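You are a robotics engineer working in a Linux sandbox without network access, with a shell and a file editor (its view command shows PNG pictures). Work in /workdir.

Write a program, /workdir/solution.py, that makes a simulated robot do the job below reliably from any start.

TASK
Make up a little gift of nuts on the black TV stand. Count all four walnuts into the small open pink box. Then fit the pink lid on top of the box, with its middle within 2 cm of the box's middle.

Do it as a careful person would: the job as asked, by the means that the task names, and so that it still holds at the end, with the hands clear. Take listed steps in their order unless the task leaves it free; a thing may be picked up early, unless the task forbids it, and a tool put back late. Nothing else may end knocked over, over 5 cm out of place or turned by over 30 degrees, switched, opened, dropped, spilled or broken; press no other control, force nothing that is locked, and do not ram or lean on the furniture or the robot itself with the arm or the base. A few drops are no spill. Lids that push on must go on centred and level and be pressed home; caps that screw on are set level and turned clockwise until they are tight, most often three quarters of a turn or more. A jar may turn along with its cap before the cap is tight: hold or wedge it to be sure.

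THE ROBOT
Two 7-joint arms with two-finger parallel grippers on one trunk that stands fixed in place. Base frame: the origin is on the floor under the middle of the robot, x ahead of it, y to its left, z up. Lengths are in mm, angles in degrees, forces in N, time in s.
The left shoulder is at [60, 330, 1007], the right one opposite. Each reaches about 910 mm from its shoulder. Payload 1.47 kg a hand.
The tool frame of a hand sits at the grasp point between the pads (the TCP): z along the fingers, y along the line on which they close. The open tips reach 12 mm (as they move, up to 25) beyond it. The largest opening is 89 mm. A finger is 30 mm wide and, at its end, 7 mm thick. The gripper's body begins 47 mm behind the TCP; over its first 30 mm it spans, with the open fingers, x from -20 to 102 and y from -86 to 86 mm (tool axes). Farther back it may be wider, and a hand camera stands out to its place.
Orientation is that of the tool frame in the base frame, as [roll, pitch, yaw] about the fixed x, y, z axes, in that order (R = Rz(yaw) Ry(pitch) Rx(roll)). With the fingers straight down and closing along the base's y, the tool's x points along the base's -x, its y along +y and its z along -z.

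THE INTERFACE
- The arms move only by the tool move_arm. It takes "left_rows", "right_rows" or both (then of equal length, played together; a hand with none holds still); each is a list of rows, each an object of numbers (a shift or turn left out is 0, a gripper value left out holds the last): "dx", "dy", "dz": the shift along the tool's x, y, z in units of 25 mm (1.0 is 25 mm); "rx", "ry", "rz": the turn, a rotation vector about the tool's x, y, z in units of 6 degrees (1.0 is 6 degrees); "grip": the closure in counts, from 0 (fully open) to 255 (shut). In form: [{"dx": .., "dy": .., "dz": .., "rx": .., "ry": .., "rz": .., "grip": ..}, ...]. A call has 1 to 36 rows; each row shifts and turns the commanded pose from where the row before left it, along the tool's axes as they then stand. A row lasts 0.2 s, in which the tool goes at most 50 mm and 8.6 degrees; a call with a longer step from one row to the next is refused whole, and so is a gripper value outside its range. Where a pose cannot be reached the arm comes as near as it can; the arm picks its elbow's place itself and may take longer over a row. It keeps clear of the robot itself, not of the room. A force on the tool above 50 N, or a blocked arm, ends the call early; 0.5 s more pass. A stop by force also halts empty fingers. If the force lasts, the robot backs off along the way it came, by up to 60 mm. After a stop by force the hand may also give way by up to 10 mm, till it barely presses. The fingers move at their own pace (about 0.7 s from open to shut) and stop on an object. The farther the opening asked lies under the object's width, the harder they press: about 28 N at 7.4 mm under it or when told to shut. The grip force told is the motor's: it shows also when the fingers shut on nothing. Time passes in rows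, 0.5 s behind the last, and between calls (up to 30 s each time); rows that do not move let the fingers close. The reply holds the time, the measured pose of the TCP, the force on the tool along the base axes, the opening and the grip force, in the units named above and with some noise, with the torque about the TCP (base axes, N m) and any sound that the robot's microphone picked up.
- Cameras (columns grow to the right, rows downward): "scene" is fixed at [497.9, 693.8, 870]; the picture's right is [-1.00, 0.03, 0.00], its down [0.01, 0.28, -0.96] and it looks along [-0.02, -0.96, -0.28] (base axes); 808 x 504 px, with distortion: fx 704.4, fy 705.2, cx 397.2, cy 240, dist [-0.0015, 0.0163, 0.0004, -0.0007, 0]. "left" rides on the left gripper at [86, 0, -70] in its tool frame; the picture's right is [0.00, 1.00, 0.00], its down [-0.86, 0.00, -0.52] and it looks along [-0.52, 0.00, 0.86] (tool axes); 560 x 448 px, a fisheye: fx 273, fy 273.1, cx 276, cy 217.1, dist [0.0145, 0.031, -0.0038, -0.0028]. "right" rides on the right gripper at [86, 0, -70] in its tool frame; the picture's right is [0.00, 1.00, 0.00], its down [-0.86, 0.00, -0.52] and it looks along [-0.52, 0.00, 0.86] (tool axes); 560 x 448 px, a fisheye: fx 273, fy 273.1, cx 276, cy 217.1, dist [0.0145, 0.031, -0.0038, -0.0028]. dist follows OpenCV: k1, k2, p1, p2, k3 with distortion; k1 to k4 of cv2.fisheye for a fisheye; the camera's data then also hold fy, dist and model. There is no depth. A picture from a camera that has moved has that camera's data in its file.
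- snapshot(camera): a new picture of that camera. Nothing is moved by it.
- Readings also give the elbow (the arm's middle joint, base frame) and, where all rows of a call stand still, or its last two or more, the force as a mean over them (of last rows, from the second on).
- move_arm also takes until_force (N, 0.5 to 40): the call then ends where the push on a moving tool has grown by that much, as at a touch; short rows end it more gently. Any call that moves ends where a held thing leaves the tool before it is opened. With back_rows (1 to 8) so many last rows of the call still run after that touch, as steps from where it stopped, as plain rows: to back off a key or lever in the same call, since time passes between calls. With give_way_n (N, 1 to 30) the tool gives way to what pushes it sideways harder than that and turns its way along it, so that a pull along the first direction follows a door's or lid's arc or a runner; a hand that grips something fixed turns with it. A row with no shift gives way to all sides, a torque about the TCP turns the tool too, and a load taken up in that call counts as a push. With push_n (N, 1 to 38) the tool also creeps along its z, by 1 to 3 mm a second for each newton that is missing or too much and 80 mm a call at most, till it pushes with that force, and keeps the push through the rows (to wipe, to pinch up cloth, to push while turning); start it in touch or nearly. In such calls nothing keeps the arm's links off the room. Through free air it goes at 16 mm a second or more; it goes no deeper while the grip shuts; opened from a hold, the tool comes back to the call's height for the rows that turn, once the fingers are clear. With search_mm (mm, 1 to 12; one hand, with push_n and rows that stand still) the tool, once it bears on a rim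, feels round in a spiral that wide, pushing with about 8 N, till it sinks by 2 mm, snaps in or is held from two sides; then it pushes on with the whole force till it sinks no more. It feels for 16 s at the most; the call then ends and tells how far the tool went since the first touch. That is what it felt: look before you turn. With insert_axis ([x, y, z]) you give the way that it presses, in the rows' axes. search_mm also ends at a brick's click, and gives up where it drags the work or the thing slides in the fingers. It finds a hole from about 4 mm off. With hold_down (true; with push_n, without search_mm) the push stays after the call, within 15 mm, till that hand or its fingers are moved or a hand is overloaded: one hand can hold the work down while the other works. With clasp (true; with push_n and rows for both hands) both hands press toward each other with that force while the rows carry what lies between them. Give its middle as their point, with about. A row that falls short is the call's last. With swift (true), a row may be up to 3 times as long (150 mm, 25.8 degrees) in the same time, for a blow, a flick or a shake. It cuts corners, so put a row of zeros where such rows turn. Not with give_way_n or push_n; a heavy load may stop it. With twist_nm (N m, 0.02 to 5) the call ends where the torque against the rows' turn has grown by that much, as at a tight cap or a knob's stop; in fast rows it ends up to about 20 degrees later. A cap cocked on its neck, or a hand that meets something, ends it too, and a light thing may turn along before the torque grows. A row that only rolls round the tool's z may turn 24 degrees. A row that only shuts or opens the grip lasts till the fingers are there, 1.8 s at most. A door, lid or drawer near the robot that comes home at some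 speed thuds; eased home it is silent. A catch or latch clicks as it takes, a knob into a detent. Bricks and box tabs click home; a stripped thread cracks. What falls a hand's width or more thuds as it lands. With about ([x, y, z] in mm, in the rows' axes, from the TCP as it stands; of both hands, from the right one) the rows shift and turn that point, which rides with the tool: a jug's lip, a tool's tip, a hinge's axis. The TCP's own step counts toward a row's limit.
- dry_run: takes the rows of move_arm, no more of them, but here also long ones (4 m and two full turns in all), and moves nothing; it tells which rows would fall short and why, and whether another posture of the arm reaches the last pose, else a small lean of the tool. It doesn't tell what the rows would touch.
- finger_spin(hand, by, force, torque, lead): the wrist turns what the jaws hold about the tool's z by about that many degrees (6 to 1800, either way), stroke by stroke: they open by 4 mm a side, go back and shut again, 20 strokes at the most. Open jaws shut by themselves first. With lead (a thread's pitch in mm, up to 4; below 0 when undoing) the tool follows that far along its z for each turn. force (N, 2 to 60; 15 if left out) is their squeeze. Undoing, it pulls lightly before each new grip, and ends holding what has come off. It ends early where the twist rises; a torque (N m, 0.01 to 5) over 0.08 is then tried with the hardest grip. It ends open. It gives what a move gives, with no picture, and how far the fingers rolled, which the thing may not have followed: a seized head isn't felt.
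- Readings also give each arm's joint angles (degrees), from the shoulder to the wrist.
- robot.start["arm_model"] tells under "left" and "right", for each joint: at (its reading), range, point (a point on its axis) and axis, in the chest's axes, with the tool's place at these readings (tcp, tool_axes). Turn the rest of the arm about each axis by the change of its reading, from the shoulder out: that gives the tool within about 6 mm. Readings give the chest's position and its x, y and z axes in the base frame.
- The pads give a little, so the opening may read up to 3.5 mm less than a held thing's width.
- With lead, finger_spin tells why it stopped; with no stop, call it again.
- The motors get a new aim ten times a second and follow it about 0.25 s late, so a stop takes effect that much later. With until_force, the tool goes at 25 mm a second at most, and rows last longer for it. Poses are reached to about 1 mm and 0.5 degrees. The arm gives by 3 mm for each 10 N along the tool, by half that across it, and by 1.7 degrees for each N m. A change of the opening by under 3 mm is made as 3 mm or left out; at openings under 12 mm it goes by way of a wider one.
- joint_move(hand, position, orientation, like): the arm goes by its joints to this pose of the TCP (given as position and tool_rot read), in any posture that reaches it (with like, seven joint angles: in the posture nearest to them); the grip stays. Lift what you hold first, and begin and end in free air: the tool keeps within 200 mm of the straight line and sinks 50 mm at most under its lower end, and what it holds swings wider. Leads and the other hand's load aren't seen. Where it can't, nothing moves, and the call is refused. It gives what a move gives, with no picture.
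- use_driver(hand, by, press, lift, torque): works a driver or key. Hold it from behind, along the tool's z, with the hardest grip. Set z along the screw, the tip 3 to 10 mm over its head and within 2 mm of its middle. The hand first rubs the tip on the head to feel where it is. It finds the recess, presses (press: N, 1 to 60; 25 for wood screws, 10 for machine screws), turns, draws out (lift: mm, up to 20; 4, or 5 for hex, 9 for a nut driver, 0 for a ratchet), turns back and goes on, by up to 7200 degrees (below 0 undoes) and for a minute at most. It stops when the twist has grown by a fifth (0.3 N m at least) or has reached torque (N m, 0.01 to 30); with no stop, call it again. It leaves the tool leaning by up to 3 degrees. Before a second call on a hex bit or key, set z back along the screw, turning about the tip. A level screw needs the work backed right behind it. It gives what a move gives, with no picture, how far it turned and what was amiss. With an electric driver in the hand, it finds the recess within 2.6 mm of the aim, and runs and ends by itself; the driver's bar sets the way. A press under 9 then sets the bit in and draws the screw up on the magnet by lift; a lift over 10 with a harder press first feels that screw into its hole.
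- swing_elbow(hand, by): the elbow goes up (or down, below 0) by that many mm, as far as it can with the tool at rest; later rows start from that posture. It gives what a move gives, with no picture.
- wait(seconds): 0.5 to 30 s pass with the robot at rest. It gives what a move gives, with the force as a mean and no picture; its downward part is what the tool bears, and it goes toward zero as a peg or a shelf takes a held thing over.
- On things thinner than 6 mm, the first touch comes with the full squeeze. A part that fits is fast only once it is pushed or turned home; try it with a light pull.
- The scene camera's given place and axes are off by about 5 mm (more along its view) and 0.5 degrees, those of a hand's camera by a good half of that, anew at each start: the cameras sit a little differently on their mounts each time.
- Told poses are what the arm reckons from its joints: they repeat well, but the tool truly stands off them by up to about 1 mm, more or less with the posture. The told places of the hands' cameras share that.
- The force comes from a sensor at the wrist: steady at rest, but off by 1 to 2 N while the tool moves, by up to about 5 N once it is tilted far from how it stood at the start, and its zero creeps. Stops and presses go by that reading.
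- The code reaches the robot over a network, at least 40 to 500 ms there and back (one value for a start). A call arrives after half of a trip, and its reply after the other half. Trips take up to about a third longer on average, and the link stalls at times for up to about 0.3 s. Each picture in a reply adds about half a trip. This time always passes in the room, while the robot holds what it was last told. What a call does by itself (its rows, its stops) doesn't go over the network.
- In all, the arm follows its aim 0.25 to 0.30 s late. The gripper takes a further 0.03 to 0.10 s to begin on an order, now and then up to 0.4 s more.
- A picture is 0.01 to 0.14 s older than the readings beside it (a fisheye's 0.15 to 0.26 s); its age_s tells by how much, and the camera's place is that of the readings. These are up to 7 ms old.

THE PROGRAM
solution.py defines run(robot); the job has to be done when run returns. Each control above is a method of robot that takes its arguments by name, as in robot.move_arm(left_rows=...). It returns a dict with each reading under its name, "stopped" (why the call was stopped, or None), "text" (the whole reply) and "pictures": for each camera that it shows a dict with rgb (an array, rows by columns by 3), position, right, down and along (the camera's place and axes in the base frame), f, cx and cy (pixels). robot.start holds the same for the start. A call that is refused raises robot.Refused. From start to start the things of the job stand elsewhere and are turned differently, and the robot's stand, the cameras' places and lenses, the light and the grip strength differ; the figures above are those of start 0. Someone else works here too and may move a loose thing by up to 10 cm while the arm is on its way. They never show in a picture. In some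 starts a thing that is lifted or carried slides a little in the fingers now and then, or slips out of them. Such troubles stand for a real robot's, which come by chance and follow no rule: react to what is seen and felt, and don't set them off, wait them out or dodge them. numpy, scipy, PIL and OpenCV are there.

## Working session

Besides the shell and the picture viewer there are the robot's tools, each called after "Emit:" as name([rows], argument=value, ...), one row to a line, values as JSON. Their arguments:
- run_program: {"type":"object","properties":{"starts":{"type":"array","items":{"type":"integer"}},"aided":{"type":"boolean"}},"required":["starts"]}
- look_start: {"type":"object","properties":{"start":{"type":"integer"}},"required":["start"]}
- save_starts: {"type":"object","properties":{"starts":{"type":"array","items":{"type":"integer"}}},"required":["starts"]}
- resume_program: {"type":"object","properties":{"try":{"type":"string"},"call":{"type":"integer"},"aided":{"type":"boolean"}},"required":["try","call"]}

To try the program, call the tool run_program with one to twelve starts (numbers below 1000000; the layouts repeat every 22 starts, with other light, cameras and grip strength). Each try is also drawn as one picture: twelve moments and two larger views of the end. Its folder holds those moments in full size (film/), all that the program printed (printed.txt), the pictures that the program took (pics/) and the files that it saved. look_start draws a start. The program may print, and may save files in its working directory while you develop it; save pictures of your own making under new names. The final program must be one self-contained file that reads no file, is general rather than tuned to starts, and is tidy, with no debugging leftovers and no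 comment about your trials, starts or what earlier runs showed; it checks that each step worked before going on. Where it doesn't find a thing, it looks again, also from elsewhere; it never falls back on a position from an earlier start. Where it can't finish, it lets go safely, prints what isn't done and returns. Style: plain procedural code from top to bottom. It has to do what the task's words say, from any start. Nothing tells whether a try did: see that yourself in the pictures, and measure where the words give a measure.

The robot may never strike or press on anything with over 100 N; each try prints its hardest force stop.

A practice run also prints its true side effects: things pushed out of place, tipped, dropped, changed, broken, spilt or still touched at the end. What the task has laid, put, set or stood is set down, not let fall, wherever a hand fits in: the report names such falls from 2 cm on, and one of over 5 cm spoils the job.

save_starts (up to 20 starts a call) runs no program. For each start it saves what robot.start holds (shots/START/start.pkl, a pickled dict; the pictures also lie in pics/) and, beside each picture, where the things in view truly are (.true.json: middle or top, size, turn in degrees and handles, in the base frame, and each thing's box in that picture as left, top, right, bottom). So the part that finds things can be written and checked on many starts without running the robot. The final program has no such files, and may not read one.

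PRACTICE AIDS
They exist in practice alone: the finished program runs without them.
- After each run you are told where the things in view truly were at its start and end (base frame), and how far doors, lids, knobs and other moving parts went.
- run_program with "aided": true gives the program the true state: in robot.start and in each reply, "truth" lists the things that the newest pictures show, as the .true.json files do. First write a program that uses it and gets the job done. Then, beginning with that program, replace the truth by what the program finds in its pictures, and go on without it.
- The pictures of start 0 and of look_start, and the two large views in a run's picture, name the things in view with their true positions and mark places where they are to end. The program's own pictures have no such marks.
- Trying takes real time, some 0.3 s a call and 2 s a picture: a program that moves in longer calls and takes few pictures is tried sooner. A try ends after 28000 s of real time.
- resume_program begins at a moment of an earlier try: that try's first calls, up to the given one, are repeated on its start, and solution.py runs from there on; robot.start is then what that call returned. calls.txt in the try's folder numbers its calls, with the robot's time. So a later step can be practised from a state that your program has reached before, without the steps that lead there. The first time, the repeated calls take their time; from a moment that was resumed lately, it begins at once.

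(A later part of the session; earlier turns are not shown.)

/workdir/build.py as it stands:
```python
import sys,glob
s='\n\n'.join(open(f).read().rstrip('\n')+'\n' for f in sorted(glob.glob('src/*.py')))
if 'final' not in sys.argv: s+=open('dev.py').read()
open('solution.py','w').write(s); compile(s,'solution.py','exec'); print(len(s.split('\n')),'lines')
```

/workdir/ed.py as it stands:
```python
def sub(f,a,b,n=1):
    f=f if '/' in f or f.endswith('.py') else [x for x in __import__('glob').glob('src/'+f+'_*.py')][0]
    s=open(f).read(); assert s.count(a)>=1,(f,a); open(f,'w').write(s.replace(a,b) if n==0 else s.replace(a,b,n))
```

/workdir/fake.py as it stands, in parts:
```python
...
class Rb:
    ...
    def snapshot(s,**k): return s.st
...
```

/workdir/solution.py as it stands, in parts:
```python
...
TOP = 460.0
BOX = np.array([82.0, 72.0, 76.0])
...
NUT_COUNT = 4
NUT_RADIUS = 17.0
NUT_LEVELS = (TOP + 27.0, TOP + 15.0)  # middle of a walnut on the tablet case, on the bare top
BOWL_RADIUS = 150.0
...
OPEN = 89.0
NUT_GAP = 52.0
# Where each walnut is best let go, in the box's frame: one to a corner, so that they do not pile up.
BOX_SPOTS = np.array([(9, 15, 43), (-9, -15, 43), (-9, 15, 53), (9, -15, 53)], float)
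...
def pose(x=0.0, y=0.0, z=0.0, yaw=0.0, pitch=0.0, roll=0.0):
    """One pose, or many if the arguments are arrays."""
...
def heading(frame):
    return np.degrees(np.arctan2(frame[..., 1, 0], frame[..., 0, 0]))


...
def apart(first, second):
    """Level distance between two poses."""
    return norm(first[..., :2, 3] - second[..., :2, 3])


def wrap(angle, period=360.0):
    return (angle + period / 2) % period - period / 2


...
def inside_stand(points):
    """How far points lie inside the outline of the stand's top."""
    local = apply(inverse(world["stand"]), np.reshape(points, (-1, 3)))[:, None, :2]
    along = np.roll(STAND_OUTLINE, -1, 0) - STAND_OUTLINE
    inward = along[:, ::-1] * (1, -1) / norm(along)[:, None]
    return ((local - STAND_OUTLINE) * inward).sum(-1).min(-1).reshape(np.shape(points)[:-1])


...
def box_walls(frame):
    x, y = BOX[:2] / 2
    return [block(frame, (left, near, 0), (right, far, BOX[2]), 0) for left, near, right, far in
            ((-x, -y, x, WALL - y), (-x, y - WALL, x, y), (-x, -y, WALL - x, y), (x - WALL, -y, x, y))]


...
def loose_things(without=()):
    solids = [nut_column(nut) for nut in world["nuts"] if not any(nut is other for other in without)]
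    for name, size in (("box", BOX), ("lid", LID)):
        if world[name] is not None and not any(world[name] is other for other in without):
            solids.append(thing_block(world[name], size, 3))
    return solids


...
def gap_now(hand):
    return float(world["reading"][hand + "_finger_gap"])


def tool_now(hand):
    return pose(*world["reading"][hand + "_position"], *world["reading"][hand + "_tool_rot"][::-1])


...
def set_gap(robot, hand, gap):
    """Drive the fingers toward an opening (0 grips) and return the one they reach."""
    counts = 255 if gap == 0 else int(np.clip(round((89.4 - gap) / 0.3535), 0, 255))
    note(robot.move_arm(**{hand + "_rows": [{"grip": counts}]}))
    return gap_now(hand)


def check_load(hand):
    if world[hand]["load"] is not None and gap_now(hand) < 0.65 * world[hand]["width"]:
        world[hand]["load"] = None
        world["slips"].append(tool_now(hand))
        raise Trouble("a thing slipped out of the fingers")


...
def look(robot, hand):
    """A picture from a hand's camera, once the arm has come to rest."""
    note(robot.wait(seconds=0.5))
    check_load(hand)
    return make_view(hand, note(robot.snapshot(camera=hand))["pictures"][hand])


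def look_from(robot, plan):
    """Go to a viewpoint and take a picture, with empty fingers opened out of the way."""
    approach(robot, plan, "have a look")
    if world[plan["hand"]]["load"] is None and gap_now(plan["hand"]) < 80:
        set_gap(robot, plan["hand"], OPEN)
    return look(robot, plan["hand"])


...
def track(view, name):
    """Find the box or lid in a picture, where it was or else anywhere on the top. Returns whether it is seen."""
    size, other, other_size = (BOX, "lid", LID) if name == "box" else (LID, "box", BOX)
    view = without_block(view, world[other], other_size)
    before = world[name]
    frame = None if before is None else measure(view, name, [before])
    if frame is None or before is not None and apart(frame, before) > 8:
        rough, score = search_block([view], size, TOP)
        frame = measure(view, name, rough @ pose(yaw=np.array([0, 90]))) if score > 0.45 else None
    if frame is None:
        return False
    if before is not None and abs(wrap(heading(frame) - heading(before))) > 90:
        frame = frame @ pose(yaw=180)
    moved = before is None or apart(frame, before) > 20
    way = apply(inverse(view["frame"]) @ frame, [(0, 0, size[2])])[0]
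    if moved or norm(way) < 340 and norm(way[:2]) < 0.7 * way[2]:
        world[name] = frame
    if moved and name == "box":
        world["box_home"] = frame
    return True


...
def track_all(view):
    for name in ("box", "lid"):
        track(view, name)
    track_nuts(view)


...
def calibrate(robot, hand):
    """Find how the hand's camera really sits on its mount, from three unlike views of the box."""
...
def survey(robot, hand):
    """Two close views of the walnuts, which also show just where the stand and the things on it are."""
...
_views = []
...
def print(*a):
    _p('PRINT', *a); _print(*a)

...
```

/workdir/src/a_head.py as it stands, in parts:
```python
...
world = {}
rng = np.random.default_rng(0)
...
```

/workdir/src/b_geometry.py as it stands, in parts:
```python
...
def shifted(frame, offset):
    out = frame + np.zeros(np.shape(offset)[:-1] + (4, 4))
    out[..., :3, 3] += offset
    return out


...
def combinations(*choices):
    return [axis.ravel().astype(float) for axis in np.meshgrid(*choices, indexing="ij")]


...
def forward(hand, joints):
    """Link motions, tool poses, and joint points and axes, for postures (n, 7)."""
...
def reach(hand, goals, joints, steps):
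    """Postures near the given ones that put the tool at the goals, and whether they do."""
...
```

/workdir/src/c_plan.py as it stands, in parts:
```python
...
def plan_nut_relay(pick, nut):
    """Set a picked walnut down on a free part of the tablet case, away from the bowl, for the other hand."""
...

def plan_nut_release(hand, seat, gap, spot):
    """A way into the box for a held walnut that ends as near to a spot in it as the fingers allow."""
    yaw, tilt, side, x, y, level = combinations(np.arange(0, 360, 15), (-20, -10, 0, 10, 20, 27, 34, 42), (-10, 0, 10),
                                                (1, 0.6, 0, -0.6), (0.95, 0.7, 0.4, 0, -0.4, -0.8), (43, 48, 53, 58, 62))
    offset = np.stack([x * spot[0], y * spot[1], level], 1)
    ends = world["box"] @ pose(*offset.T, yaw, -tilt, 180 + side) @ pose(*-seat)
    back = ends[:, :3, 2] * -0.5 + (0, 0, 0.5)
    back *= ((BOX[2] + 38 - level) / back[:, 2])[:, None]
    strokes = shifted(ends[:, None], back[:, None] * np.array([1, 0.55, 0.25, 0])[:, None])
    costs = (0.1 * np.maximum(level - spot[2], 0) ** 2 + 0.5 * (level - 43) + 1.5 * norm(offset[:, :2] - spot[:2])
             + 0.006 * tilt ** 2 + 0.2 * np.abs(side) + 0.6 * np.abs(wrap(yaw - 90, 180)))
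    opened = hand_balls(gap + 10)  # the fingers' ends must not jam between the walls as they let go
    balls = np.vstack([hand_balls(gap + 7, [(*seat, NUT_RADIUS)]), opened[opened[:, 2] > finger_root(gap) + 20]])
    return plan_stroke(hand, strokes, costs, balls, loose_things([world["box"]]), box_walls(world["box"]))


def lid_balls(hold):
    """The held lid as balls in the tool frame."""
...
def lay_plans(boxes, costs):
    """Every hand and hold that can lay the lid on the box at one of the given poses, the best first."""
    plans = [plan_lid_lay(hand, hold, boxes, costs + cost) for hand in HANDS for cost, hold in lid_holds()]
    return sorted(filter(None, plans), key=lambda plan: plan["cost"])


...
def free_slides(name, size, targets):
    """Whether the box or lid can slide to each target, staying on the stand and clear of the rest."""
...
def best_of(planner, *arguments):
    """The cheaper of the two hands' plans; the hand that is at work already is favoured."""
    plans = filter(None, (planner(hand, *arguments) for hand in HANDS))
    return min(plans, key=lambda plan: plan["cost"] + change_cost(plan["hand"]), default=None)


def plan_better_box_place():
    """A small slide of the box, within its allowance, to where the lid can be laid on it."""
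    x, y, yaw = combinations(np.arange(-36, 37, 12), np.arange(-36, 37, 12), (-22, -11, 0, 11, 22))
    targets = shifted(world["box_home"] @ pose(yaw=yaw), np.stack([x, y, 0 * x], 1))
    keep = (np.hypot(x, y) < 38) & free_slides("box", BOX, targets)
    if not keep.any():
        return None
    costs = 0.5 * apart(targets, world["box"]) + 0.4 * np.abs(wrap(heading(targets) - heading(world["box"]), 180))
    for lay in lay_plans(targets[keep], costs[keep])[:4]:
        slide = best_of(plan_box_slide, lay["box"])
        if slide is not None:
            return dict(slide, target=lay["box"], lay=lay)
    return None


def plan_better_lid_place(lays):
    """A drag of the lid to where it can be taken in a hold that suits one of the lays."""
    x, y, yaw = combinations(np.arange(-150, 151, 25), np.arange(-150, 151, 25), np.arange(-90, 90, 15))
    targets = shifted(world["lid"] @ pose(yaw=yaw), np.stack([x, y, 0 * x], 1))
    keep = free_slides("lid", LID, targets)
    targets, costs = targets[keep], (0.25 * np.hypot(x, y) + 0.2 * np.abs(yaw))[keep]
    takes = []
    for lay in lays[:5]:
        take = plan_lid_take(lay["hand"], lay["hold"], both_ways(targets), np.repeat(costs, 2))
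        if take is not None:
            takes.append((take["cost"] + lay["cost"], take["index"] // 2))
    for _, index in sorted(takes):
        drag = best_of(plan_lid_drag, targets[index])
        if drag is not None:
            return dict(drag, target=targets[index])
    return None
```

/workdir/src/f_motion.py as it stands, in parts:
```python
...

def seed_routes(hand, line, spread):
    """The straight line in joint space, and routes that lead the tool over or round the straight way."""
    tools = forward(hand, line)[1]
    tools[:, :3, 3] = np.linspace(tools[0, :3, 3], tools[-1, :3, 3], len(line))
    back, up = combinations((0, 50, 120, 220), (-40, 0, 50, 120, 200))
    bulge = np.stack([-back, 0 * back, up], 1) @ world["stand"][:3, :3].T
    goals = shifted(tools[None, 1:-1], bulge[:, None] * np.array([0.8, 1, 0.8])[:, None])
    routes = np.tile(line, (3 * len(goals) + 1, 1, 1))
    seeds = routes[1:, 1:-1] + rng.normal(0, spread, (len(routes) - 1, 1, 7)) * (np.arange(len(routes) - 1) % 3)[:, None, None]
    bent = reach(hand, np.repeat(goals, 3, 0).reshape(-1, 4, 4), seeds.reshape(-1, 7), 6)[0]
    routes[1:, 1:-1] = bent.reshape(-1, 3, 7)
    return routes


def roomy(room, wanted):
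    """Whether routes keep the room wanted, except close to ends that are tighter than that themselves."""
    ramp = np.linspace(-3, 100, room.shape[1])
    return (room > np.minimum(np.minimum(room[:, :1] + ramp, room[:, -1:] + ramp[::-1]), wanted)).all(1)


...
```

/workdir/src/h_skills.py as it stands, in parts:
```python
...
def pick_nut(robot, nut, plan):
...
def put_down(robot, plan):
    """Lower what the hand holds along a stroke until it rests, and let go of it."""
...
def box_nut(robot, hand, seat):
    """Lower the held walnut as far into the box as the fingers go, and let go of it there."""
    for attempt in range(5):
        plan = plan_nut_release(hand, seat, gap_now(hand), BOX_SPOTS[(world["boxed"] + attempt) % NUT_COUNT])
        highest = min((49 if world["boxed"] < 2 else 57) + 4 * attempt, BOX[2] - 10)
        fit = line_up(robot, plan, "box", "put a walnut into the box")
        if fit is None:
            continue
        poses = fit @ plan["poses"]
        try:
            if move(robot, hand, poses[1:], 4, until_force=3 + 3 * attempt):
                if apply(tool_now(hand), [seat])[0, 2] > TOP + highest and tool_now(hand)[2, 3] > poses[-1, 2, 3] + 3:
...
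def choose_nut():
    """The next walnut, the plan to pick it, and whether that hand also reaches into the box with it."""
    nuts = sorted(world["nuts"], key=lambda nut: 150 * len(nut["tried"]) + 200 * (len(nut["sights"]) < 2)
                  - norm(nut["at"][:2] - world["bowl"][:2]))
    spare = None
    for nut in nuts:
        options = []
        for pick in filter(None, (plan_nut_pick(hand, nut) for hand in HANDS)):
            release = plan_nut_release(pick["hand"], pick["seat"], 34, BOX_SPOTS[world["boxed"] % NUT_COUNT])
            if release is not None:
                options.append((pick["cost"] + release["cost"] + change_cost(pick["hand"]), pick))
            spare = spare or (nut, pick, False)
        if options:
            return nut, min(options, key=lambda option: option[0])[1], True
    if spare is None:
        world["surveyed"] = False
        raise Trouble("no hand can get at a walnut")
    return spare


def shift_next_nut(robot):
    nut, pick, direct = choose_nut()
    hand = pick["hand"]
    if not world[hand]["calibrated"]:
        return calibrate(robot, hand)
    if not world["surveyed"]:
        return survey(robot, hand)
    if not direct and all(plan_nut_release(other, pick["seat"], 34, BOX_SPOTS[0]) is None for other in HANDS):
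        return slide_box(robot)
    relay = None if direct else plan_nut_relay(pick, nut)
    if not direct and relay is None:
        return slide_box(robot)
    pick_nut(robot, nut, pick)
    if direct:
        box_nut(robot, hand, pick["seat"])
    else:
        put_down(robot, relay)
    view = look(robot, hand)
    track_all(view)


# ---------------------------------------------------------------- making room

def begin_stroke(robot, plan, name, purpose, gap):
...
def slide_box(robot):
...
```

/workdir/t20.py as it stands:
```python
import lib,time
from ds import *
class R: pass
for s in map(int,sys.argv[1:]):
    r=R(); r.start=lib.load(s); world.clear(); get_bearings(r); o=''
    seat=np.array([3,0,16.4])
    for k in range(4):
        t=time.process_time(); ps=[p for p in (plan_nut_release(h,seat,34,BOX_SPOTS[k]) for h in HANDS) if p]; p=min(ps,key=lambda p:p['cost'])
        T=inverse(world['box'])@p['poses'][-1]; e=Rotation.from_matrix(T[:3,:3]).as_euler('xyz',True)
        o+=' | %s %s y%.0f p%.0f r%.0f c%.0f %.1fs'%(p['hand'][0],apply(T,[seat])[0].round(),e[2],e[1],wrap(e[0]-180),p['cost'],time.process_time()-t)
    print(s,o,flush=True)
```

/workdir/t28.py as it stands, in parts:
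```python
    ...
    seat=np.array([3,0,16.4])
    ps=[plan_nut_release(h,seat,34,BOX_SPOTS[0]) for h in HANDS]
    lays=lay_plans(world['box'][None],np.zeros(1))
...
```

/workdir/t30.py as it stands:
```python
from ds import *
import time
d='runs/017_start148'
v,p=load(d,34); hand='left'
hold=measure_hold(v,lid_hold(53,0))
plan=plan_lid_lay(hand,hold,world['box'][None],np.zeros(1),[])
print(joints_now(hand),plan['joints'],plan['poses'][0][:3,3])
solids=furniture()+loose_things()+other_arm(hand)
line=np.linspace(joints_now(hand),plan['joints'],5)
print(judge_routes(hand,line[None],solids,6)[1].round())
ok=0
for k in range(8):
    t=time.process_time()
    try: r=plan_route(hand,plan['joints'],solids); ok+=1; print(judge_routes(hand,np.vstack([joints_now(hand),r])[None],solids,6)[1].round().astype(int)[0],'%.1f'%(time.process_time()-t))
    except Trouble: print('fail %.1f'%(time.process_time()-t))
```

```bash
cd /workdir && python - <<'E'
from ed import sub
s=open('src/f_motion.py').read()
a=s.index('def seed_routes'); b=s.index('def roomy')
s=s[:a]+'''def seed_routes(hand, line, spread):
    """The straight line in joint space, and routes that bow back or up from it, all along or right at its ends."""
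    tools = forward(hand, line)[1]
    tools[:, :3, 3] = np.linspace(tools[0, :3, 3], tools[-1, :3, 3], len(line))
    back, up, kind = combinations((0, 50, 120, 220), (-40, 0, 50, 120, 200), range(4))
    bulge = np.stack([-back, rng.normal(0, 2 * spread, len(back)) * (kind > 1), up], 1) @ world["stand"][:3, :3].T
    stops = np.where((kind % 2 == 0)[:, None], (1, 2, 3), (0, 2, 4))
    goals = shifted(tools[stops], bulge[:, None] * np.array([0.8, 1, 0.8])[:, None])
    seeds = line[stops] + rng.normal(0, 1.5 * spread, (len(back), 1, 7)) * (kind > 1)[:, None, None]
    routes = np.tile(line, (len(back) + 1, 1, 1))
    routes[1:, 1:-1] = reach(hand, goals.reshape(-1, 4, 4), seeds.reshape(-1, 7), 6)[0].reshape(-1, 3, 7)
    return routes


'''+s[b:]
open('src/f_motion.py','w').write(s)
E
python t30.py | tail -8
```

```text
[60 60 60 60 60 60 60 60 60 60 60 44 22 24 28 35 48 60 57 39 27 20 11 12 14] 0.3
[60 60 60 60 60 60 60 60 60 60 60 39 13 17 25 39 58 60 59 36 30 28 17 14 14] 0.3
[60 60 60 60 60 60 60 60 60 60 60 60 37 31 30 36 50 60 53 38 34 27 15 12 14] 0.3
[60 60 60 60 60 60 60 60 60 60 54 35 27 30 36 46 60 60 60 53 40 29 21 17 14] 0.3
[60 60 60 60 60 60 60 60 60 60 60 60 45 40 39 40 46 56 50 32 22 18 11 14 14] 0.3
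[60 60 60 60 60 60 60 60 60 60 60 47 26 24 24 29 39 57 45 31 28 20 11 13 14] 0.3
[60 60 60 60 60 60 60 60 60 60 60 41 25 24 26 36 42 52 46 51 47 26 14 12 14] 0.3
[60 60 60 60 60 60 60 60 60 60 60 60 49 52 58 60 60 60 60 56 36 30 14 11 14] 0.7
```

```bash
cd /workdir && python - <<'E'
from ed import sub
s=open('src/c_plan.py').read()
a=s.index('def plan_better_box_place'); b=s.index('def plan_better_lid_place')
s=s[:a]+'''def plan_better_box_place():
    """A slide of the box to where the hands can fill and close it, within its allowance of where it first stood."""
    x, y, yaw = combinations(np.arange(-30, 31, 10), np.arange(-30, 31, 10), (-22, -11, 0, 11, 22))
    targets = shifted(world["box_home"] @ pose(yaw=yaw), np.stack([x, y, 0 * x], 1))
    change = apart(targets, world["box"]) + np.abs(wrap(heading(targets) - heading(world["box"]), 180))
    keep = (np.hypot(x, y) < 33) & (change > 8) & free_slides("box", BOX, targets)
    if not keep.any():
        return None
    options = []
    for lay in lay_plans(targets[keep], (0.5 * np.hypot(x, y) + 0.4 * np.abs(yaw))[keep])[:4]:
        slide = best_of(plan_box_slide, lay["box"])
        release = best_of(plan_nut_release, lay["box"], NUT_SEAT, NUT_WIDTH, BOX_SPOTS[0])
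        if slide is not None and (release is not None or world["boxed"] >= NUT_COUNT):
            options.append(dict(slide, target=lay["box"], cost=lay["cost"] + 0.3 * slide["cost"]))
    return min(options, key=lambda option: option["cost"], default=None)


'''+s[b:]
open('src/c_plan.py','w').write(s)
sub('c','def plan_nut_release(hand, seat, gap, spot):','def plan_nut_release(hand, box, seat, gap, spot):')
sub('c','ends = world["box"] @ pose(*offset.T','ends = box @ pose(*offset.T')
sub('c','loose_things([world["box"]]), box_walls(world["box"]))\n\n\ndef lid_balls','loose_things([world["box"]]), box_walls(box))\n\n\ndef lid_balls')
sub('a','NUT_GAP = 52.0','NUT_GAP = 52.0\nNUT_SEAT = np.array([0.0, 0.0, 16.4])  # where a walnut best sits in the tool frame')
sub('a','NUT_RADIUS = 17.0','NUT_RADIUS = 17.0\nNUT_WIDTH = 34.0')
sub('h','''plan = plan_nut_release(hand, seat, gap_now(hand), BOX_SPOTS[(world["boxed"] + attempt) % NUT_COUNT])''','''spot = BOX_SPOTS[(world["boxed"] + attempt) % NUT_COUNT]
        plan = plan_nut_release(hand, world["box"], seat, gap_now(hand), spot)''')
sub('h','''release = plan_nut_release(pick["hand"], pick["seat"], 34, BOX_SPOTS[world["boxed"] % NUT_COUNT])''','''release = plan_nut_release(pick["hand"], world["box"], pick["seat"], NUT_WIDTH, spot)''')
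sub('h','''    spare = None
''','''    spot, spare = BOX_SPOTS[world["boxed"] % NUT_COUNT], None
''')
s=open('src/h_skills.py').read()
a=s.index('def shift_next_nut'); b=s.index('# ---------------------------------------------------------------- making room')
s=s[:a]+'''def shift_next_nut(robot):
    """Bring a walnut into the box, or else do what must come first for that."""
    nut, pick, direct = choose_nut()
    hand = pick["hand"]
    if not world[hand]["calibrated"]:
        calibrate(robot, hand)
    elif not world["surveyed"]:
        survey(robot, hand)
    elif direct:
        pick_nut(robot, nut, pick)
        box_nut(robot, hand, pick["seat"])
        track_all(look(robot, hand))
    else:
        relay = plan_nut_relay(pick, nut)
        if relay is None or best_of(plan_nut_release, world["box"], NUT_SEAT, NUT_WIDTH, BOX_SPOTS[0]) is None:
            slide_box(robot)
            return
        pick_nut(robot, nut, pick)
        put_down(robot, relay)
        track_all(look(robot, hand))


'''+s[b:]
open('src/h_skills.py','w').write(s)
sub('h','''    if not world[hand]["calibrated"]:
        return calibrate(robot, hand)
''','''    if not world[hand]["calibrated"]:
        calibrate(robot, hand)
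        return
''',0)
sub('g','''    if moved and name == "box":
        world["box_home"] = frame
''','''    if name == "box" and (world["box_home"] is None or not world["views"] and apart(frame, world["box_home"]) < 20):
        world["box_home"] = frame
''')
E
sed -i 's/plan_nut_release(h,seat/plan_nut_release(h,world["box"],seat/' t28.py t20.py
cat > hack_lid.py <<'E'

_st = dict(n=0, at=None, drops=0)
_hr = np.random.default_rng()
def _maybe(robot, hand, where):
    if world[hand]["load"] is None or len(world[hand]["load"]) < 2 or _st["drops"] >= DROPS: return
    if _st["at"] is None: _st["at"], _st["n"] = _hr.integers(0, 7), 0
    _st["n"] += 1
    if _st["n"] > _st["at"]:
        _st["at"] = None; _st["drops"] += 1
        t = tool_now(hand); set_gap(robot, hand, OPEN); robot.wait(seconds=0.5); set_gap(robot, hand, 0)
        r = robot.snapshot(camera="scene"); r2 = robot.snapshot(camera=hand); _views.extend([b"", b""])
        T = {x["name"]: x for q in (r, r2) for x in q.get("truth", [])}
        L = T.get("bead box lid", {})
        print("DROP", where, "off box %.0f" % apart(t, world["box"]), "z %.0f" % t[2, 3], "inside %.0f" % inside_stand(t[:3, 3]), "-> lid", L.get("centre"), "tilt", L.get("tilt"), "box tilt", T.get("bead box", {}).get("tilt"))
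        check_load(hand)
_gj, _mv = go_by_joints, move
def go_by_joints(robot, hand, *a):
    _gj(robot, hand, *a); _maybe(robot, hand, "leg")
def move(robot, hand, poses, *a, **k):
    r = _mv(robot, hand, poses, *a, **k)
    if tool_now(hand)[2, 3] > TOP + 45: _maybe(robot, hand, "move")
    return r
_ns = next_step
def next_step(robot):
    if world["boxed"] < 4:
        h = "left"
        calibrate(robot, h); survey(robot, h); world["boxed"] = 4
    for n in world["nuts"]: n["tried"] = [0]
    _ns(robot)
E
python build.py; cat hack_lid.py >> solution.py; cat >> solution.py <<'E'
DROPS = 4
def search(robot, found):
    for k in range(2):
        track_all(look_from(robot, best_of(plan_look, world["slips"][-1][:3, 3] * (1, 1, 0) + (0, 0, TOP), 250.0, [])))
        if found(): return True
    world["closed"] = True
    return True
E
```

```text
1848 lines
```

Emit:
run_program(starts=[1,4,5,6,9,11,14,17,19,20], aided=true)

```text
start 1: the program ran to its end; ended at 97 s after 68 calls; force stops 0; side effects: bead box lid on the floor; bead box lid was dropped, not set down; picture: runs/024_start1/film.png
truly, at the start (base frame, mm): walnut middle [679.0, -155.0, 487.0], turned -135.0 degrees; bead box middle [523.0, 198.0, 498.0], turned 47.0 degrees; walnut middle [615.0, -148.0, 487.0], turned -135.0 degrees; walnut middle [651.0, -85.0, 487.0], turned -135.0 degrees; walnut middle [594.0, -71.0, 487.0], turned -135.0 degrees; bead box lid middle [672.0, 185.0, 468.0], turned 139.0 degrees; tablet case middle [633.0, -110.0, 466.0], turned -61.0 degrees; glass paperweight middle [674.0, -292.0, 491.0], turned -69.0 degrees; pedestal bowl middle [783.0, -235.0, 537.0], turned -69.0 degrees; old telephone handset middle [764.0, -381.0, 504.0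], turned -57.0 degrees; slim telephone middle [764.0, -381.0, 475.0], turned -57.0 degrees
truly, at the end (base frame, mm): 
truly, parts that move: disc tray slides from 0 (shut) to 135 (open) mm: 0 at the start, 0 to 0 on the way, 0 at the end
Setback: the lid is not where it was.
DROP leg off box 59 z 581 inside 19 -> lid None tilt None box tilt None
Setback: a thing slipped out of the fingers.
Done: the walnuts are in the box and the lid is pressed home.

start 4: the program ran to its end; ended at 105 s after 68 calls; force stops 0; side effects: bead box lid on the floor; bead box lid was dropped, not set down; picture: runs/024_start4/film.png
truly, at the start (base frame, mm): walnut middle [679.0, -14.0, 487.0], turned -135.0 degrees; bead box middle [551.0, 206.0, 498.0], turned -29.0 degrees; walnut middle [615.0, -7.0, 487.0], turned -135.0 degrees; walnut middle [651.0, 57.0, 487.0], turned -135.0 degrees; walnut middle [590.0, 81.0, 487.0], turned 172.0 degrees; bead box lid middle [688.0, 279.0, 468.0], turned -33.0 degrees; glass paperweight middle [674.0, -151.0, 491.0], turned -69.0 degrees; old telephone handset middle [764.0, -240.0, 504.0], turned -57.0 degrees; pedestal bowl middle [783.0, -93.0, 537.0], turned -69.0 degrees; slim telephone middle [764.0, -240.0, 475.0], turned -57.0 degrees; tablet case middle [633.0, 31.0, 466.0], turned -61.0 degrees
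truly, at the end (base frame, mm): walnut middle [679.0, -14.0, 487.0], turned -135.0 degrees; bead box middle [551.0, 206.0, 498.0], turned -28.0 degrees; walnut middle [615.0, -7.0, 487.0], turned -135.0 degrees; walnut middle [651.0, 57.0, 487.0], turned -135.0 degrees; walnut middle [590.0, 81.0, 487.0], turned 172.0 degrees; bead box lid middle [136.0, 277.0, 12.0], turned -42.0 degrees
truly, parts that move: disc tray slides from 0 (shut) to 135 (open) mm: 0 at the start, 0 to 0 on the way, 0 at the end
DROP leg off box 40 z 604 inside 42 -> lid [136.0, 277.0, 12.0] tilt 0 box tilt 0
Setback: a thing slipped out of the fingers.
Done: the walnuts are in the box and the lid is pressed home.

start 5: the program ran to its end; ended at 427 s after 322 calls; force stops 0; side effects: none; picture: runs/024_start5/film.png
truly, at the start (base frame, mm): walnut middle [679.0, -155.0, 487.0], turned -135.0 degrees; bead box middle [660.0, 110.0, 498.0], turned -111.0 degrees; walnut middle [615.0, -148.0, 487.0], turned -135.0 degrees; walnut middle [651.0, -85.0, 487.0], turned -135.0 degrees; walnut middle [621.0, -45.0, 487.0], turned -152.0 degrees; bead box lid middle [606.0, 240.0, 468.0], turned -153.0 degrees; glass paperweight middle [674.0, -292.0, 491.0], turned -69.0 degrees; tablet case middle [633.0, -110.0, 466.0], turned -61.0 degrees; pedestal bowl middle [783.0, -235.0, 537.0], turned -69.0 degrees; old telephone handset middle [764.0, -381.0, 504.0], turned -57.0 degrees
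truly, at the end (base frame, mm): walnut middle [679.0, -155.0, 487.0], turned -135.0 degrees; bead box middle [672.0, 109.0, 498.0], turned -111.0 degrees; walnut middle [615.0, -148.0, 487.0], turned -135.0 degrees; walnut middle [651.0, -85.0, 487.0], turned -135.0 degrees; walnut middle [621.0, -45.0, 487.0], turned -152.0 degrees; bead box lid middle [670.0, 104.0, 544.0], turned -113.0 degrees; small photo frame middle [215.0, 523.0, 1096.0], turned -45.0 degrees; keepsake plaque middle [90.0, 583.0, 1094.0], turned -49.0 degrees
truly, parts that move: disc tray slides from 0 (shut) to 135 (open) mm: 0 at the start, 0 to 0 on the way, 0 at the end
DROP leg off box 26 z 609 inside 143 -> lid [505.0, 144.0, 468.0] tilt 180 box tilt 0
Setback: a thing slipped out of the fingers.
DROP leg off box 119 z 579 inside 53 -> lid [546.0, 98.0, 468.0] tilt 180 box tilt 0
Setback: a thing slipped out of the fingers.
DROP leg off box 115 z 581 inside 54 -> lid [555.0, 84.0, 468.0] tilt 180 box tilt 0
Setback: a thing slipped out of the fingers.
DROP leg off box 112 z 599 inside 58 -> lid [552.0, 55.0, 468.0] tilt 180 box tilt 0
Setback: a thing slipped out of the fingers.
Setback: no hand can get there to lay the lid on the box.
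Setback: the lid lies where no hand can take it.
Setback: the lid lies where no hand can take it.
Setback: the lid lies where no hand can take it.
Setback: the lid lies where no hand can take it.
Setback: the lid lies where no hand can take it.
Not done: 4 of 4 walnuts are in the box, and the lid is not fitted.

start 6: the program ran to its end; ended at 169 s after 133 calls; force stops 0; side effects: none; picture: runs/024_start6/film.png
truly, at the start (base frame, mm): walnut middle [714.0, -49.0, 487.0], turned -135.0 degrees; bead box middle [588.0, 190.0, 498.0], turned 24.0 degrees; walnut middle [651.0, -42.0, 487.0], turned -135.0 degrees; walnut middle [686.0, 21.0, 487.0], turned -135.0 degrees; walnut middle [629.0, 35.0, 487.0], turned -135.0 degrees; bead box lid middle [705.0, 309.0, 468.0], turned 0.0 degrees; glass paperweight middle [710.0, -187.0, 491.0], turned -69.0 degrees; tablet case middle [669.0, -4.0, 466.0], turned -61.0 degrees; pedestal bowl middle [818.0, -129.0, 537.0], turned -69.0 degrees; old telephone handset middle [799.0, -275.0, 504.0], turned -57.0 degrees; slim telephone middle [799.0, -275.0, 475.0], turned -57.0 degrees
truly, at the end (base frame, mm): walnut middle [714.0, -49.0, 487.0], turned -135.0 degrees; bead box middle [593.0, 194.0, 498.0], turned 23.0 degrees; walnut middle [651.0, -42.0, 487.0], turned -135.0 degrees; walnut middle [686.0, 21.0, 487.0], turned -135.0 degrees; walnut middle [629.0, 35.0, 487.0], turned -135.0 degrees; bead box lid middle [594.0, 193.0, 532.0], turned 23.0 degrees; small photo frame middle [250.0, 629.0, 1096.0], turned -45.0 degrees; keepsake plaque middle [126.0, 689.0, 1094.0], turned -49.0 degrees
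truly, parts that move: disc tray slides from 0 (shut) to 135 (open) mm: 0 at the start, 0 to 0 on the way, 0 at the end
DROP leg off box 125 z 586 inside 106 -> lid [667.0, 294.0, 468.0] tilt 0 box tilt 0
Setback: a thing slipped out of the fingers.
DROP move off box 12 z 561 inside 49 -> lid [583.0, 183.0, 543.0] tilt 13 box tilt 0
DROP move off box 4 z 556 inside 58 -> lid [588.0, 194.0, 537.0] tilt 6 box tilt 0
DROP move off box 4 z 554 inside 59 -> lid [589.0, 194.0, 534.0] tilt 4 box tilt 0
Done: the walnuts are in the box and the lid is pressed home.

start 9: the program ran to its end; ended at 110 s after 84 calls; force stops 0; side effects: walnut on the floor; picture: runs/024_start9/film.png
truly, at the start (base frame, mm): walnut middle [679.0, -85.0, 487.0], turned -135.0 degrees; bead box middle [584.0, 151.0, 498.0], turned -178.0 degrees; walnut middle [615.0, -78.0, 487.0], turned -135.0 degrees; walnut middle [651.0, -14.0, 487.0], turned -135.0 degrees; walnut middle [587.0, -7.0, 487.0], turned -29.0 degrees; bead box lid middle [636.0, 303.0, 468.0], turned 76.0 degrees; tablet case middle [633.0, -39.0, 466.0], turned -61.0 degrees; glass paperweight middle [674.0, -222.0, 491.0], turned -69.0 degrees; pedestal bowl middle [783.0, -164.0, 537.0], turned -69.0 degrees; old telephone handset middle [764.0, -310.0, 504.0], turned -57.0 degrees; slim telephone middle [764.0, -310.0, 475.0], turned -57.0 degrees
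truly, at the end (base frame, mm): walnut middle [679.0, -85.0, 487.0], turned -135.0 degrees; bead box middle [588.0, 150.0, 498.0], turned -175.0 degrees; walnut middle [612.0, -76.0, 487.0], turned -134.0 degrees; walnut middle [651.0, -14.0, 487.0], turned -135.0 degrees; bead box lid middle [560.0, 61.0, 475.0], turned 2.0 degrees
truly, parts that move: disc tray slides from 0 (shut) to 135 (open) mm: 0 at the start, 0 to 0 on the way, 0 at the end
Setback: the lid is not where it was.
DROP move off box 15 z 567 inside 72 -> lid [587.0, 124.0, 541.0] tilt 21 box tilt 5
Setback: a thing slipped out of the fingers.
Setback: the left arm was stopped on its way: stopped (left hand): the held thing left the tool; the commanded pose is now the measured one.
Done: the walnuts are in the box and the lid is pressed home.

start 11: the program ran to its end; ended at 256 s after 197 calls; force stops 0; side effects: none; picture: runs/024_start11/film.png
truly, at the start (base frame, mm): walnut middle [608.0, -85.0, 487.0], turned -135.0 degrees; bead box middle [523.0, 127.0, 498.0], turned -163.0 degrees; walnut middle [544.0, -78.0, 487.0], turned -135.0 degrees; walnut middle [580.0, -14.0, 487.0], turned -135.0 degrees; walnut middle [513.0, -27.0, 487.0], turned -37.0 degrees; bead box lid middle [460.0, 237.0, 468.0], turned -166.0 degrees; pedestal bowl middle [712.0, -164.0, 537.0], turned -69.0 degrees; glass paperweight middle [604.0, -222.0, 491.0], turned -69.0 degrees; old telephone handset middle [693.0, -310.0, 504.0], turned -57.0 degrees; tablet case middle [562.0, -39.0, 466.0], turned -61.0 degrees; slim telephone middle [693.0, -310.0, 475.0], turned -57.0 degrees
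truly, at the end (base frame, mm): walnut middle [608.0, -85.0, 487.0], turned -135.0 degrees; bead box middle [528.0, 135.0, 498.0], turned -163.0 degrees; walnut middle [544.0, -78.0, 487.0], turned -135.0 degrees; walnut middle [580.0, -14.0, 487.0], turned -135.0 degrees; walnut middle [513.0, -27.0, 487.0], turned -37.0 degrees; bead box lid middle [529.0, 135.0, 532.0], turned 17.0 degrees; small photo frame middle [144.0, 594.0, 1096.0], turned -45.0 degrees
DROP move off box 129 z 551 inside 62 -> lid [464.0, 222.0, 468.0] tilt 0 box tilt 0
Setback: a thing slipped out of the fingers.
DROP leg off box 130 z 588 inside 57 -> lid [438.0, 218.0, 468.0] tilt 0 box tilt 0
Setback: a thing slipped out of the fingers.
DROP move off box 9 z 560 inside 82 -> lid [519.0, 122.0, 543.0] tilt 13 box tilt 0
DROP move off box 4 z 553 inside 92 -> lid [525.0, 132.0, 538.0] tilt 9 box tilt 0
Done: the walnuts are in the box and the lid is pressed home.

start 14: the program ran to its end; ended at 140 s after 115 calls; force stops 0; side effects: bead box lid on the floor; bead box lid was dropped, not set down; picture: runs/024_start14/film.png
truly, at the start (base frame, mm): walnut middle [714.0, -49.0, 487.0], turned -135.0 degrees; bead box middle [570.0, 211.0, 498.0], turned -154.0 degrees; walnut middle [651.0, -42.0, 487.0], turned -135.0 degrees; walnut middle [686.0, 21.0, 487.0], turned -135.0 degrees; walnut middle [639.0, 45.0, 487.0], turned 19.0 degrees; bead box lid middle [687.0, 304.0, 468.0], turned 75.0 degrees; pedestal bowl middle [818.0, -129.0, 537.0], turned -69.0 degrees; glass paperweight middle [710.0, -186.0, 491.0], turned -69.0 degrees; tablet case middle [669.0, -4.0, 466.0], turned -61.0 degrees; old telephone handset middle [799.0, -275.0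, 504.0], turned -57.0 degrees; slim telephone middle [799.0, -275.0, 475.0], turned -57.0 degrees
truly, at the end (base frame, mm): walnut middle [714.0, -49.0, 487.0], turned -135.0 degrees; bead box middle [570.0, 210.0, 498.0], turned -154.0 degrees; walnut middle [651.0, -42.0, 487.0], turned -135.0 degrees; walnut middle [686.0, 21.0, 487.0], turned -135.0 degrees; walnut middle [639.0, 45.0, 487.0], turned 19.0 degrees; bead box lid middle [188.0, 224.0, 44.0], turned 120.0 degrees; small photo frame middle [250.0, 629.0, 1096.0], turned -45.0 degrees; keepsake plaque middle [126.0, 689.0, 1094.0], turned -49.0 degrees
truly, parts that move: disc tray slides from 0 (shut) to 135 (open) mm: 0 at the start, 0 to 0 on the way, 0 at the end
Setback: the lid is not where it was.
DROP leg off box 105 z 600 inside 133 -> lid [672.0, 280.0, 468.0] tilt 0 box tilt 0
Setback: a thing slipped out of the fingers.
DROP leg off box 17 z 597 inside 67 -> lid [699.0, 329.0, 468.0] tilt 180 box tilt 0
Setback: a thing slipped out of the fingers.
DROP leg off box 59 z 581 inside -9 -> lid [188.0, 224.0, 44.0] tilt 90 box tilt 0
Setback: a thing slipped out of the fingers.
Done: the walnuts are in the box and the lid is pressed home.

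start 17: the program ran to its end; ended at 2118 s after 1377 calls; force stops 0; side effects: bead box was pushed out of place; picture: runs/024_start17/film.png
truly, at the start (base frame, mm): walnut middle [643.0, -120.0, 487.0], turned -135.0 degrees; bead box middle [496.0, 162.0, 498.0], turned 95.0 degrees; walnut middle [580.0, -113.0, 487.0], turned -135.0 degrees; walnut middle [615.0, -49.0, 487.0], turned -135.0 degrees; walnut middle [549.0, -29.0, 487.0], turned 147.0 degrees; bead box lid middle [579.0, 244.0, 468.0], turned 43.0 degrees; glass paperweight middle [639.0, -257.0, 491.0], turned -69.0 degrees; tablet case middle [598.0, -75.0, 466.0], turned -61.0 degrees; pedestal bowl middle [747.0, -200.0, 537.0], turned -69.0 degrees; old telephone handset middle [729.0, -346.0, 504.0], turned -57.0 degrees; slim telephone middle [729.0, -346.0, 475.0], turned -57.0 degrees
truly, at the end (base frame, mm): walnut middle [643.0, -120.0, 487.0], turned -135.0 degrees; bead box middle [463.0, 99.0, 498.0], turned 90.0 degrees; walnut middle [580.0, -113.0, 487.0], turned -135.0 degrees; walnut middle [615.0, -49.0, 487.0], turned -135.0 degrees; walnut middle [549.0, -29.0, 487.0], turned 147.0 degrees; bead box lid middle [470.0, 103.0, 544.0], turned -91.0 degrees
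truly, parts that move: disc tray slides from 0 (shut) to 135 (open) mm: 0 at the start, 0 to 0 on the way, 0 at the end
DROP leg off box 58 z 595 inside 92 -> lid None tilt None box tilt None
Setback: a thing slipped out of the fingers.
DROP leg off box 136 z 587 inside 62 -> lid [549.0, 287.0, 468.0] tilt 180 box tilt 0
Setback: a thing slipped out of the fingers.
DROP leg off box 110 z 596 inside 88 -> lid [541.0, 260.0, 468.0] tilt 180 box tilt 0
Setback: a thing slipped out of the fingers.
DROP move off box 99 z 551 inside 99 -> lid [539.0, 251.0, 468.0] tilt 180 box tilt 0
Setback: a thing slipped out of the fingers.
Setback: the box is not where it was.
Done: the walnuts are in the box and the lid is pressed home.

start 19: the program ran to its end; ended at 128 s after 90 calls; force stops 0; side effects: bead box lid was dropped, not set down; picture: runs/024_start19/film.png
truly, at the start (base frame, mm): walnut middle [643.0, -120.0, 487.0], turned -135.0 degrees; bead box middle [651.0, 92.0, 498.0], turned 51.0 degrees; walnut middle [580.0, -113.0, 487.0], turned -135.0 degrees; walnut middle [615.0, -49.0, 487.0], turned -135.0 degrees; walnut middle [568.0, -26.0, 487.0], turned 67.0 degrees; bead box lid middle [519.0, 72.0, 468.0], turned 140.0 degrees; pedestal bowl middle [747.0, -199.0, 537.0], turned -69.0 degrees; glass paperweight middle [639.0, -257.0, 491.0], turned -69.0 degrees; old telephone handset middle [729.0, -346.0, 504.0], turned -57.0 degrees; slim telephone middle [729.0, -346.0, 475.0], turned -57.0 degrees; tablet case middle [598.0, -75.0, 466.0], turned -61.0 degrees
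truly, at the end (base frame, mm): walnut middle [643.0, -120.0, 487.0], turned -135.0 degrees; bead box middle [651.0, 92.0, 498.0], turned 51.0 degrees; walnut middle [580.0, -113.0, 487.0], turned -135.0 degrees; walnut middle [617.0, -50.0, 487.0], turned -130.0 degrees; walnut middle [586.0, -38.0, 487.0], turned 59.0 degrees; bead box lid middle [541.0, 13.0, 476.0], turned 36.0 degrees; small photo frame middle [180.0, 559.0, 1096.0], turned -45.0 degrees
truly, parts that move: disc tray slides from 0 (shut) to 135 (open) mm: 0 at the start, 0 to 0 on the way, 0 at the end
DROP leg off box 114 z 595 inside 62 -> lid [532.0, 50.0, 468.0] tilt 0 box tilt 0
Setback: a thing slipped out of the fingers.
DROP leg off box 70 z 596 inside 108 -> lid [541.0, 13.0, 476.0] tilt 169 box tilt 0
Setback: a thing slipped out of the fingers.
Done: the walnuts are in the box and the lid is pressed home.

start 20: the program ran to its end; ended at 682 s after 398 calls; force stops 1, the hardest at 130 N; side effects: none; picture: runs/024_start20/film.png
truly, at the start (base frame, mm): walnut middle [643.0, -120.0, 487.0], turned -135.0 degrees; bead box middle [486.0, 236.0, 498.0], turned -58.0 degrees; walnut middle [580.0, -113.0, 487.0], turned -135.0 degrees; walnut middle [615.0, -49.0, 487.0], turned -135.0 degrees; walnut middle [569.0, -15.0, 487.0], turned 32.0 degrees; bead box lid middle [683.0, 164.0, 468.0], turned -10.0 degrees; glass paperweight middle [639.0, -257.0, 491.0], turned -69.0 degrees; pedestal bowl middle [747.0, -199.0, 537.0], turned -69.0 degrees; old telephone handset middle [729.0, -346.0, 504.0], turned -57.0 degrees; tablet case middle [598.0, -75.0, 466.0], turned -61.0 degrees; slim telephone middle [729.0, -346.0, 475.0], turned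 -57.0 degrees
truly, at the end (base frame, mm): walnut middle [643.0, -120.0, 487.0], turned -135.0 degrees; bead box middle [492.0, 235.0, 498.0], turned -59.0 degrees; walnut middle [580.0, -113.0, 487.0], turned -135.0 degrees; walnut middle [615.0, -49.0, 487.0], turned -135.0 degrees; walnut middle [569.0, -15.0, 487.0], turned 32.0 degrees; bead box lid middle [485.0, 250.0, 544.0], turned -57.0 degrees; small photo frame middle [180.0, 559.0, 1096.0], turned -45.0 degrees
truly, parts that move: disc tray slides from 0 (shut) to 135 (open) mm: 0 at the start, 0 to 0 on the way, 0 at the end
DROP leg off box 64 z 608 inside 58 -> lid [532.0, 58.0, 468.0] tilt 180 box tilt 0
Setback: a thing slipped out of the fingers.
DROP move off box 194 z 551 inside 49 -> lid [532.0, 54.0, 468.0] tilt 180 box tilt 0
Setback: a thing slipped out of the fingers.
DROP move off box 9 z 565 inside 66 -> lid [483.0, 234.0, 544.0] tilt 180 box tilt 0
DROP leg off box 54 z 578 inside 81 -> lid [552.0, 169.0, 468.0] tilt 180 box tilt 0
Setback: a thing slipped out of the fingers.
Setback: the lid is not where it was.
Setback: the lid lies where no hand can take it.
Setback: the lid lies where no hand can take it.
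Setback: the lid lies where no hand can take it.
Setback: the lid lies where no hand can take it.
Setback: the lid lies where no hand can take it.
Not done: 4 of 4 walnuts are in the box, and the lid is not fitted.
```

```bash
cd /workdir && grep -n "force above\|stopped\|SOUND" runs/024_start20/log.txt | grep -v "as much as was" | cut -c1-260 | head; n=$(grep -n "50 N\|too high\|overload\|force on the tool rose\|exceed" runs/024_start20/log.txt | head -1 | cut -d: -f1); echo $n; grep -o "gap [0-9.]* stopped.*" runs/024_start20/log.txt | cut -c9-110 | sed 's/row [0-9]*//' | sort | uniq -c; echo; n=$(grep -n "> take_lid" runs/013_start13/log.txt | head -1 | cut -d: -f1); sed -n "$n,\$p" runs/013_start13/log.txt | grep -v "track_nuts\|fit_block" | sed -n 6,22p | cut -c1-180
```

```text
170: 237.6       = move True  want [467.9 248.7 591. ] at (457.0 247.5 574.8 | y135.1 p-10.1 r-179.9) F [-0.5, -0.3, 1.8] gap 16.0 stopped in row 6 (left hand): the held thing left the tool; the commanded pose is now the  
268: 364.1       = move True  want [487.7 248.3 582.6] at (482.4 247.5 567.2 | y134.9 p-9.4 r179.9) F [-0.4, 0.1, 0.8] gap 16.8 stopped in row 5 (left hand): the held thing left the tool; the commanded pose is now the  
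292: 397.6       = move True  want [472.6 224.3 592.1] at (466.8 229.5 577.0 | y179.7 p0.0 r-180.0) F [-0.4, 0.3, 0.6] gap 16.0 stopped in row 5 (left hand): the held thing left the tool; the commanded pose is now the  
359: 484.1       = move True  want [455.  251.4 566.8] at (456.8 250.6 569.5 | y135.1 p-10.1 r179.7) F [-0.7, -0.1, 3.3] gap 16.0 stopped in row 3 (left hand): the force on the tool passed its limit at 130 N (the reading 
476: 642.6       = move True  want [472.8 232.1 581.5] at (467.6 227.8 567.2 | y-179.5 p0.0 r-179.9) F [-1.1, 0.8, 3.6] gap 19.6 stopped in row 5 (left hand): the held thing left the tool; the commanded pose is now the  

     10  stopped in  (left hand): the force on the tool changed by as much as was asked; the  
     10  stopped in  (left hand): the force on the tool changed by as much as was asked; the c 
      1  stopped in  (left hand): the force on the tool passed its limit at 130 N (the reading 
      4  stopped in  (left hand): the held thing left the tool; the commanded pose is now the  

 229.5     = set_gap 89 -> 88.8 
 232.9     = move False 5 want [559.6 312.3 485.5] at (558.8 312.4 485.1 | y-24.1 p-36.9 r180.0) F [-0.3, -1.6, -0.1] gap 88.8  
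 234.5     = set_gap 0 -> 79.9 
 236.3     = move False  want [540.4 321.  548.4] at (539.6 321.1 548.7 | y-24.0 p-37.0 r180.0) F [-0.5, -1.5, -0.8] gap 79.9  
 236.3   > lay_lid left
 237.5     = look #27 (539.7 320.9 548.7 | y-24.0 p-37.0 r180.0) 
 237.5     = measure_hold (-9.9 0.6 24.5 | y-0.1 p-37.0 r179.9) lid (545.7 317.5 523.1 | y-23.9 p0.0 r-0.1)  TRUE [545.0, 318.0, 531.0] y156.0 t0 
 237.5     > approach lay the lid on the box left cost 10 end (651.2 175.5 549.6 | y-55.4 p-37.0 r-179.8)
 237.5       = plan_route left legs 4 room 12 
 240.2       SOUND heard: thud
 241.5     ! approach Trouble('a thing slipped out of the fingers')
 241.5   ! lay_lid Trouble('a thing slipped out of the fingers')
 241.5 ! put_lid_on Trouble('a thing slipped out of the fingers')
 241.5 PRINT Setback: a thing slipped out of the fingers.
 241.5 > search 
 241.5   > approach have a look left cost 8 end (583.5 169.9 640.8 | y-60.0 p-45.0 r180.0)
 241.5     = plan_route left legs 1 room 34 
```

```bash
cd /workdir && python - <<'E'
import glob,re
for d in sorted(glob.glob('runs/01[0-7]_*')):
    try: L=open(d+'/log.txt').read()
    except: continue
    H=[(float(m.group(1)),[float(x) for x in m.groups()[1:]]) for m in re.finditer(r'(\S+)\s+= measure_hold \((\S+) (\S+) (\S+) \| y(\S+) p(\S+) r(\S+)\)',L)]
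    if len(H)>1:
        a,b=H[0][1],H[1][1]; dd=[round(y-x,1) for x,y in zip(a[:5],b[:5])]
        if max(map(abs,dd))>1.2: print(d[5:],dd,'dt %.0f'%(H[1][0]-H[0][0]))
print(len(glob.glob('runs/01[0-7]_*')))
E
```

```text
012_start4 [-1.3, 0.5, 1.6, -0.3, -1.9] dt 9
012_start5 [-1.8, -0.2, 1.9, 0.1, -0.7] dt 8
012_start7 [-2.4, -0.1, 4.9, 0.2, -4.6] dt 7
013_start18 [-0.7, -0.4, 0.8, -0.1, -2.8] dt 11
013_start20 [-1.5, 0.7, 2.8, -0.3, -2.2] dt 13
014_start102 [-2.2, 0.2, 2.0, -0.1, -4.0] dt 10
014_start103 [-1.3, -0.5, 4.7, 0.1, -0.9] dt 10
017_start139 [-1.8, -0.5, 2.9, 0.2, 0.1] dt 9
53
```

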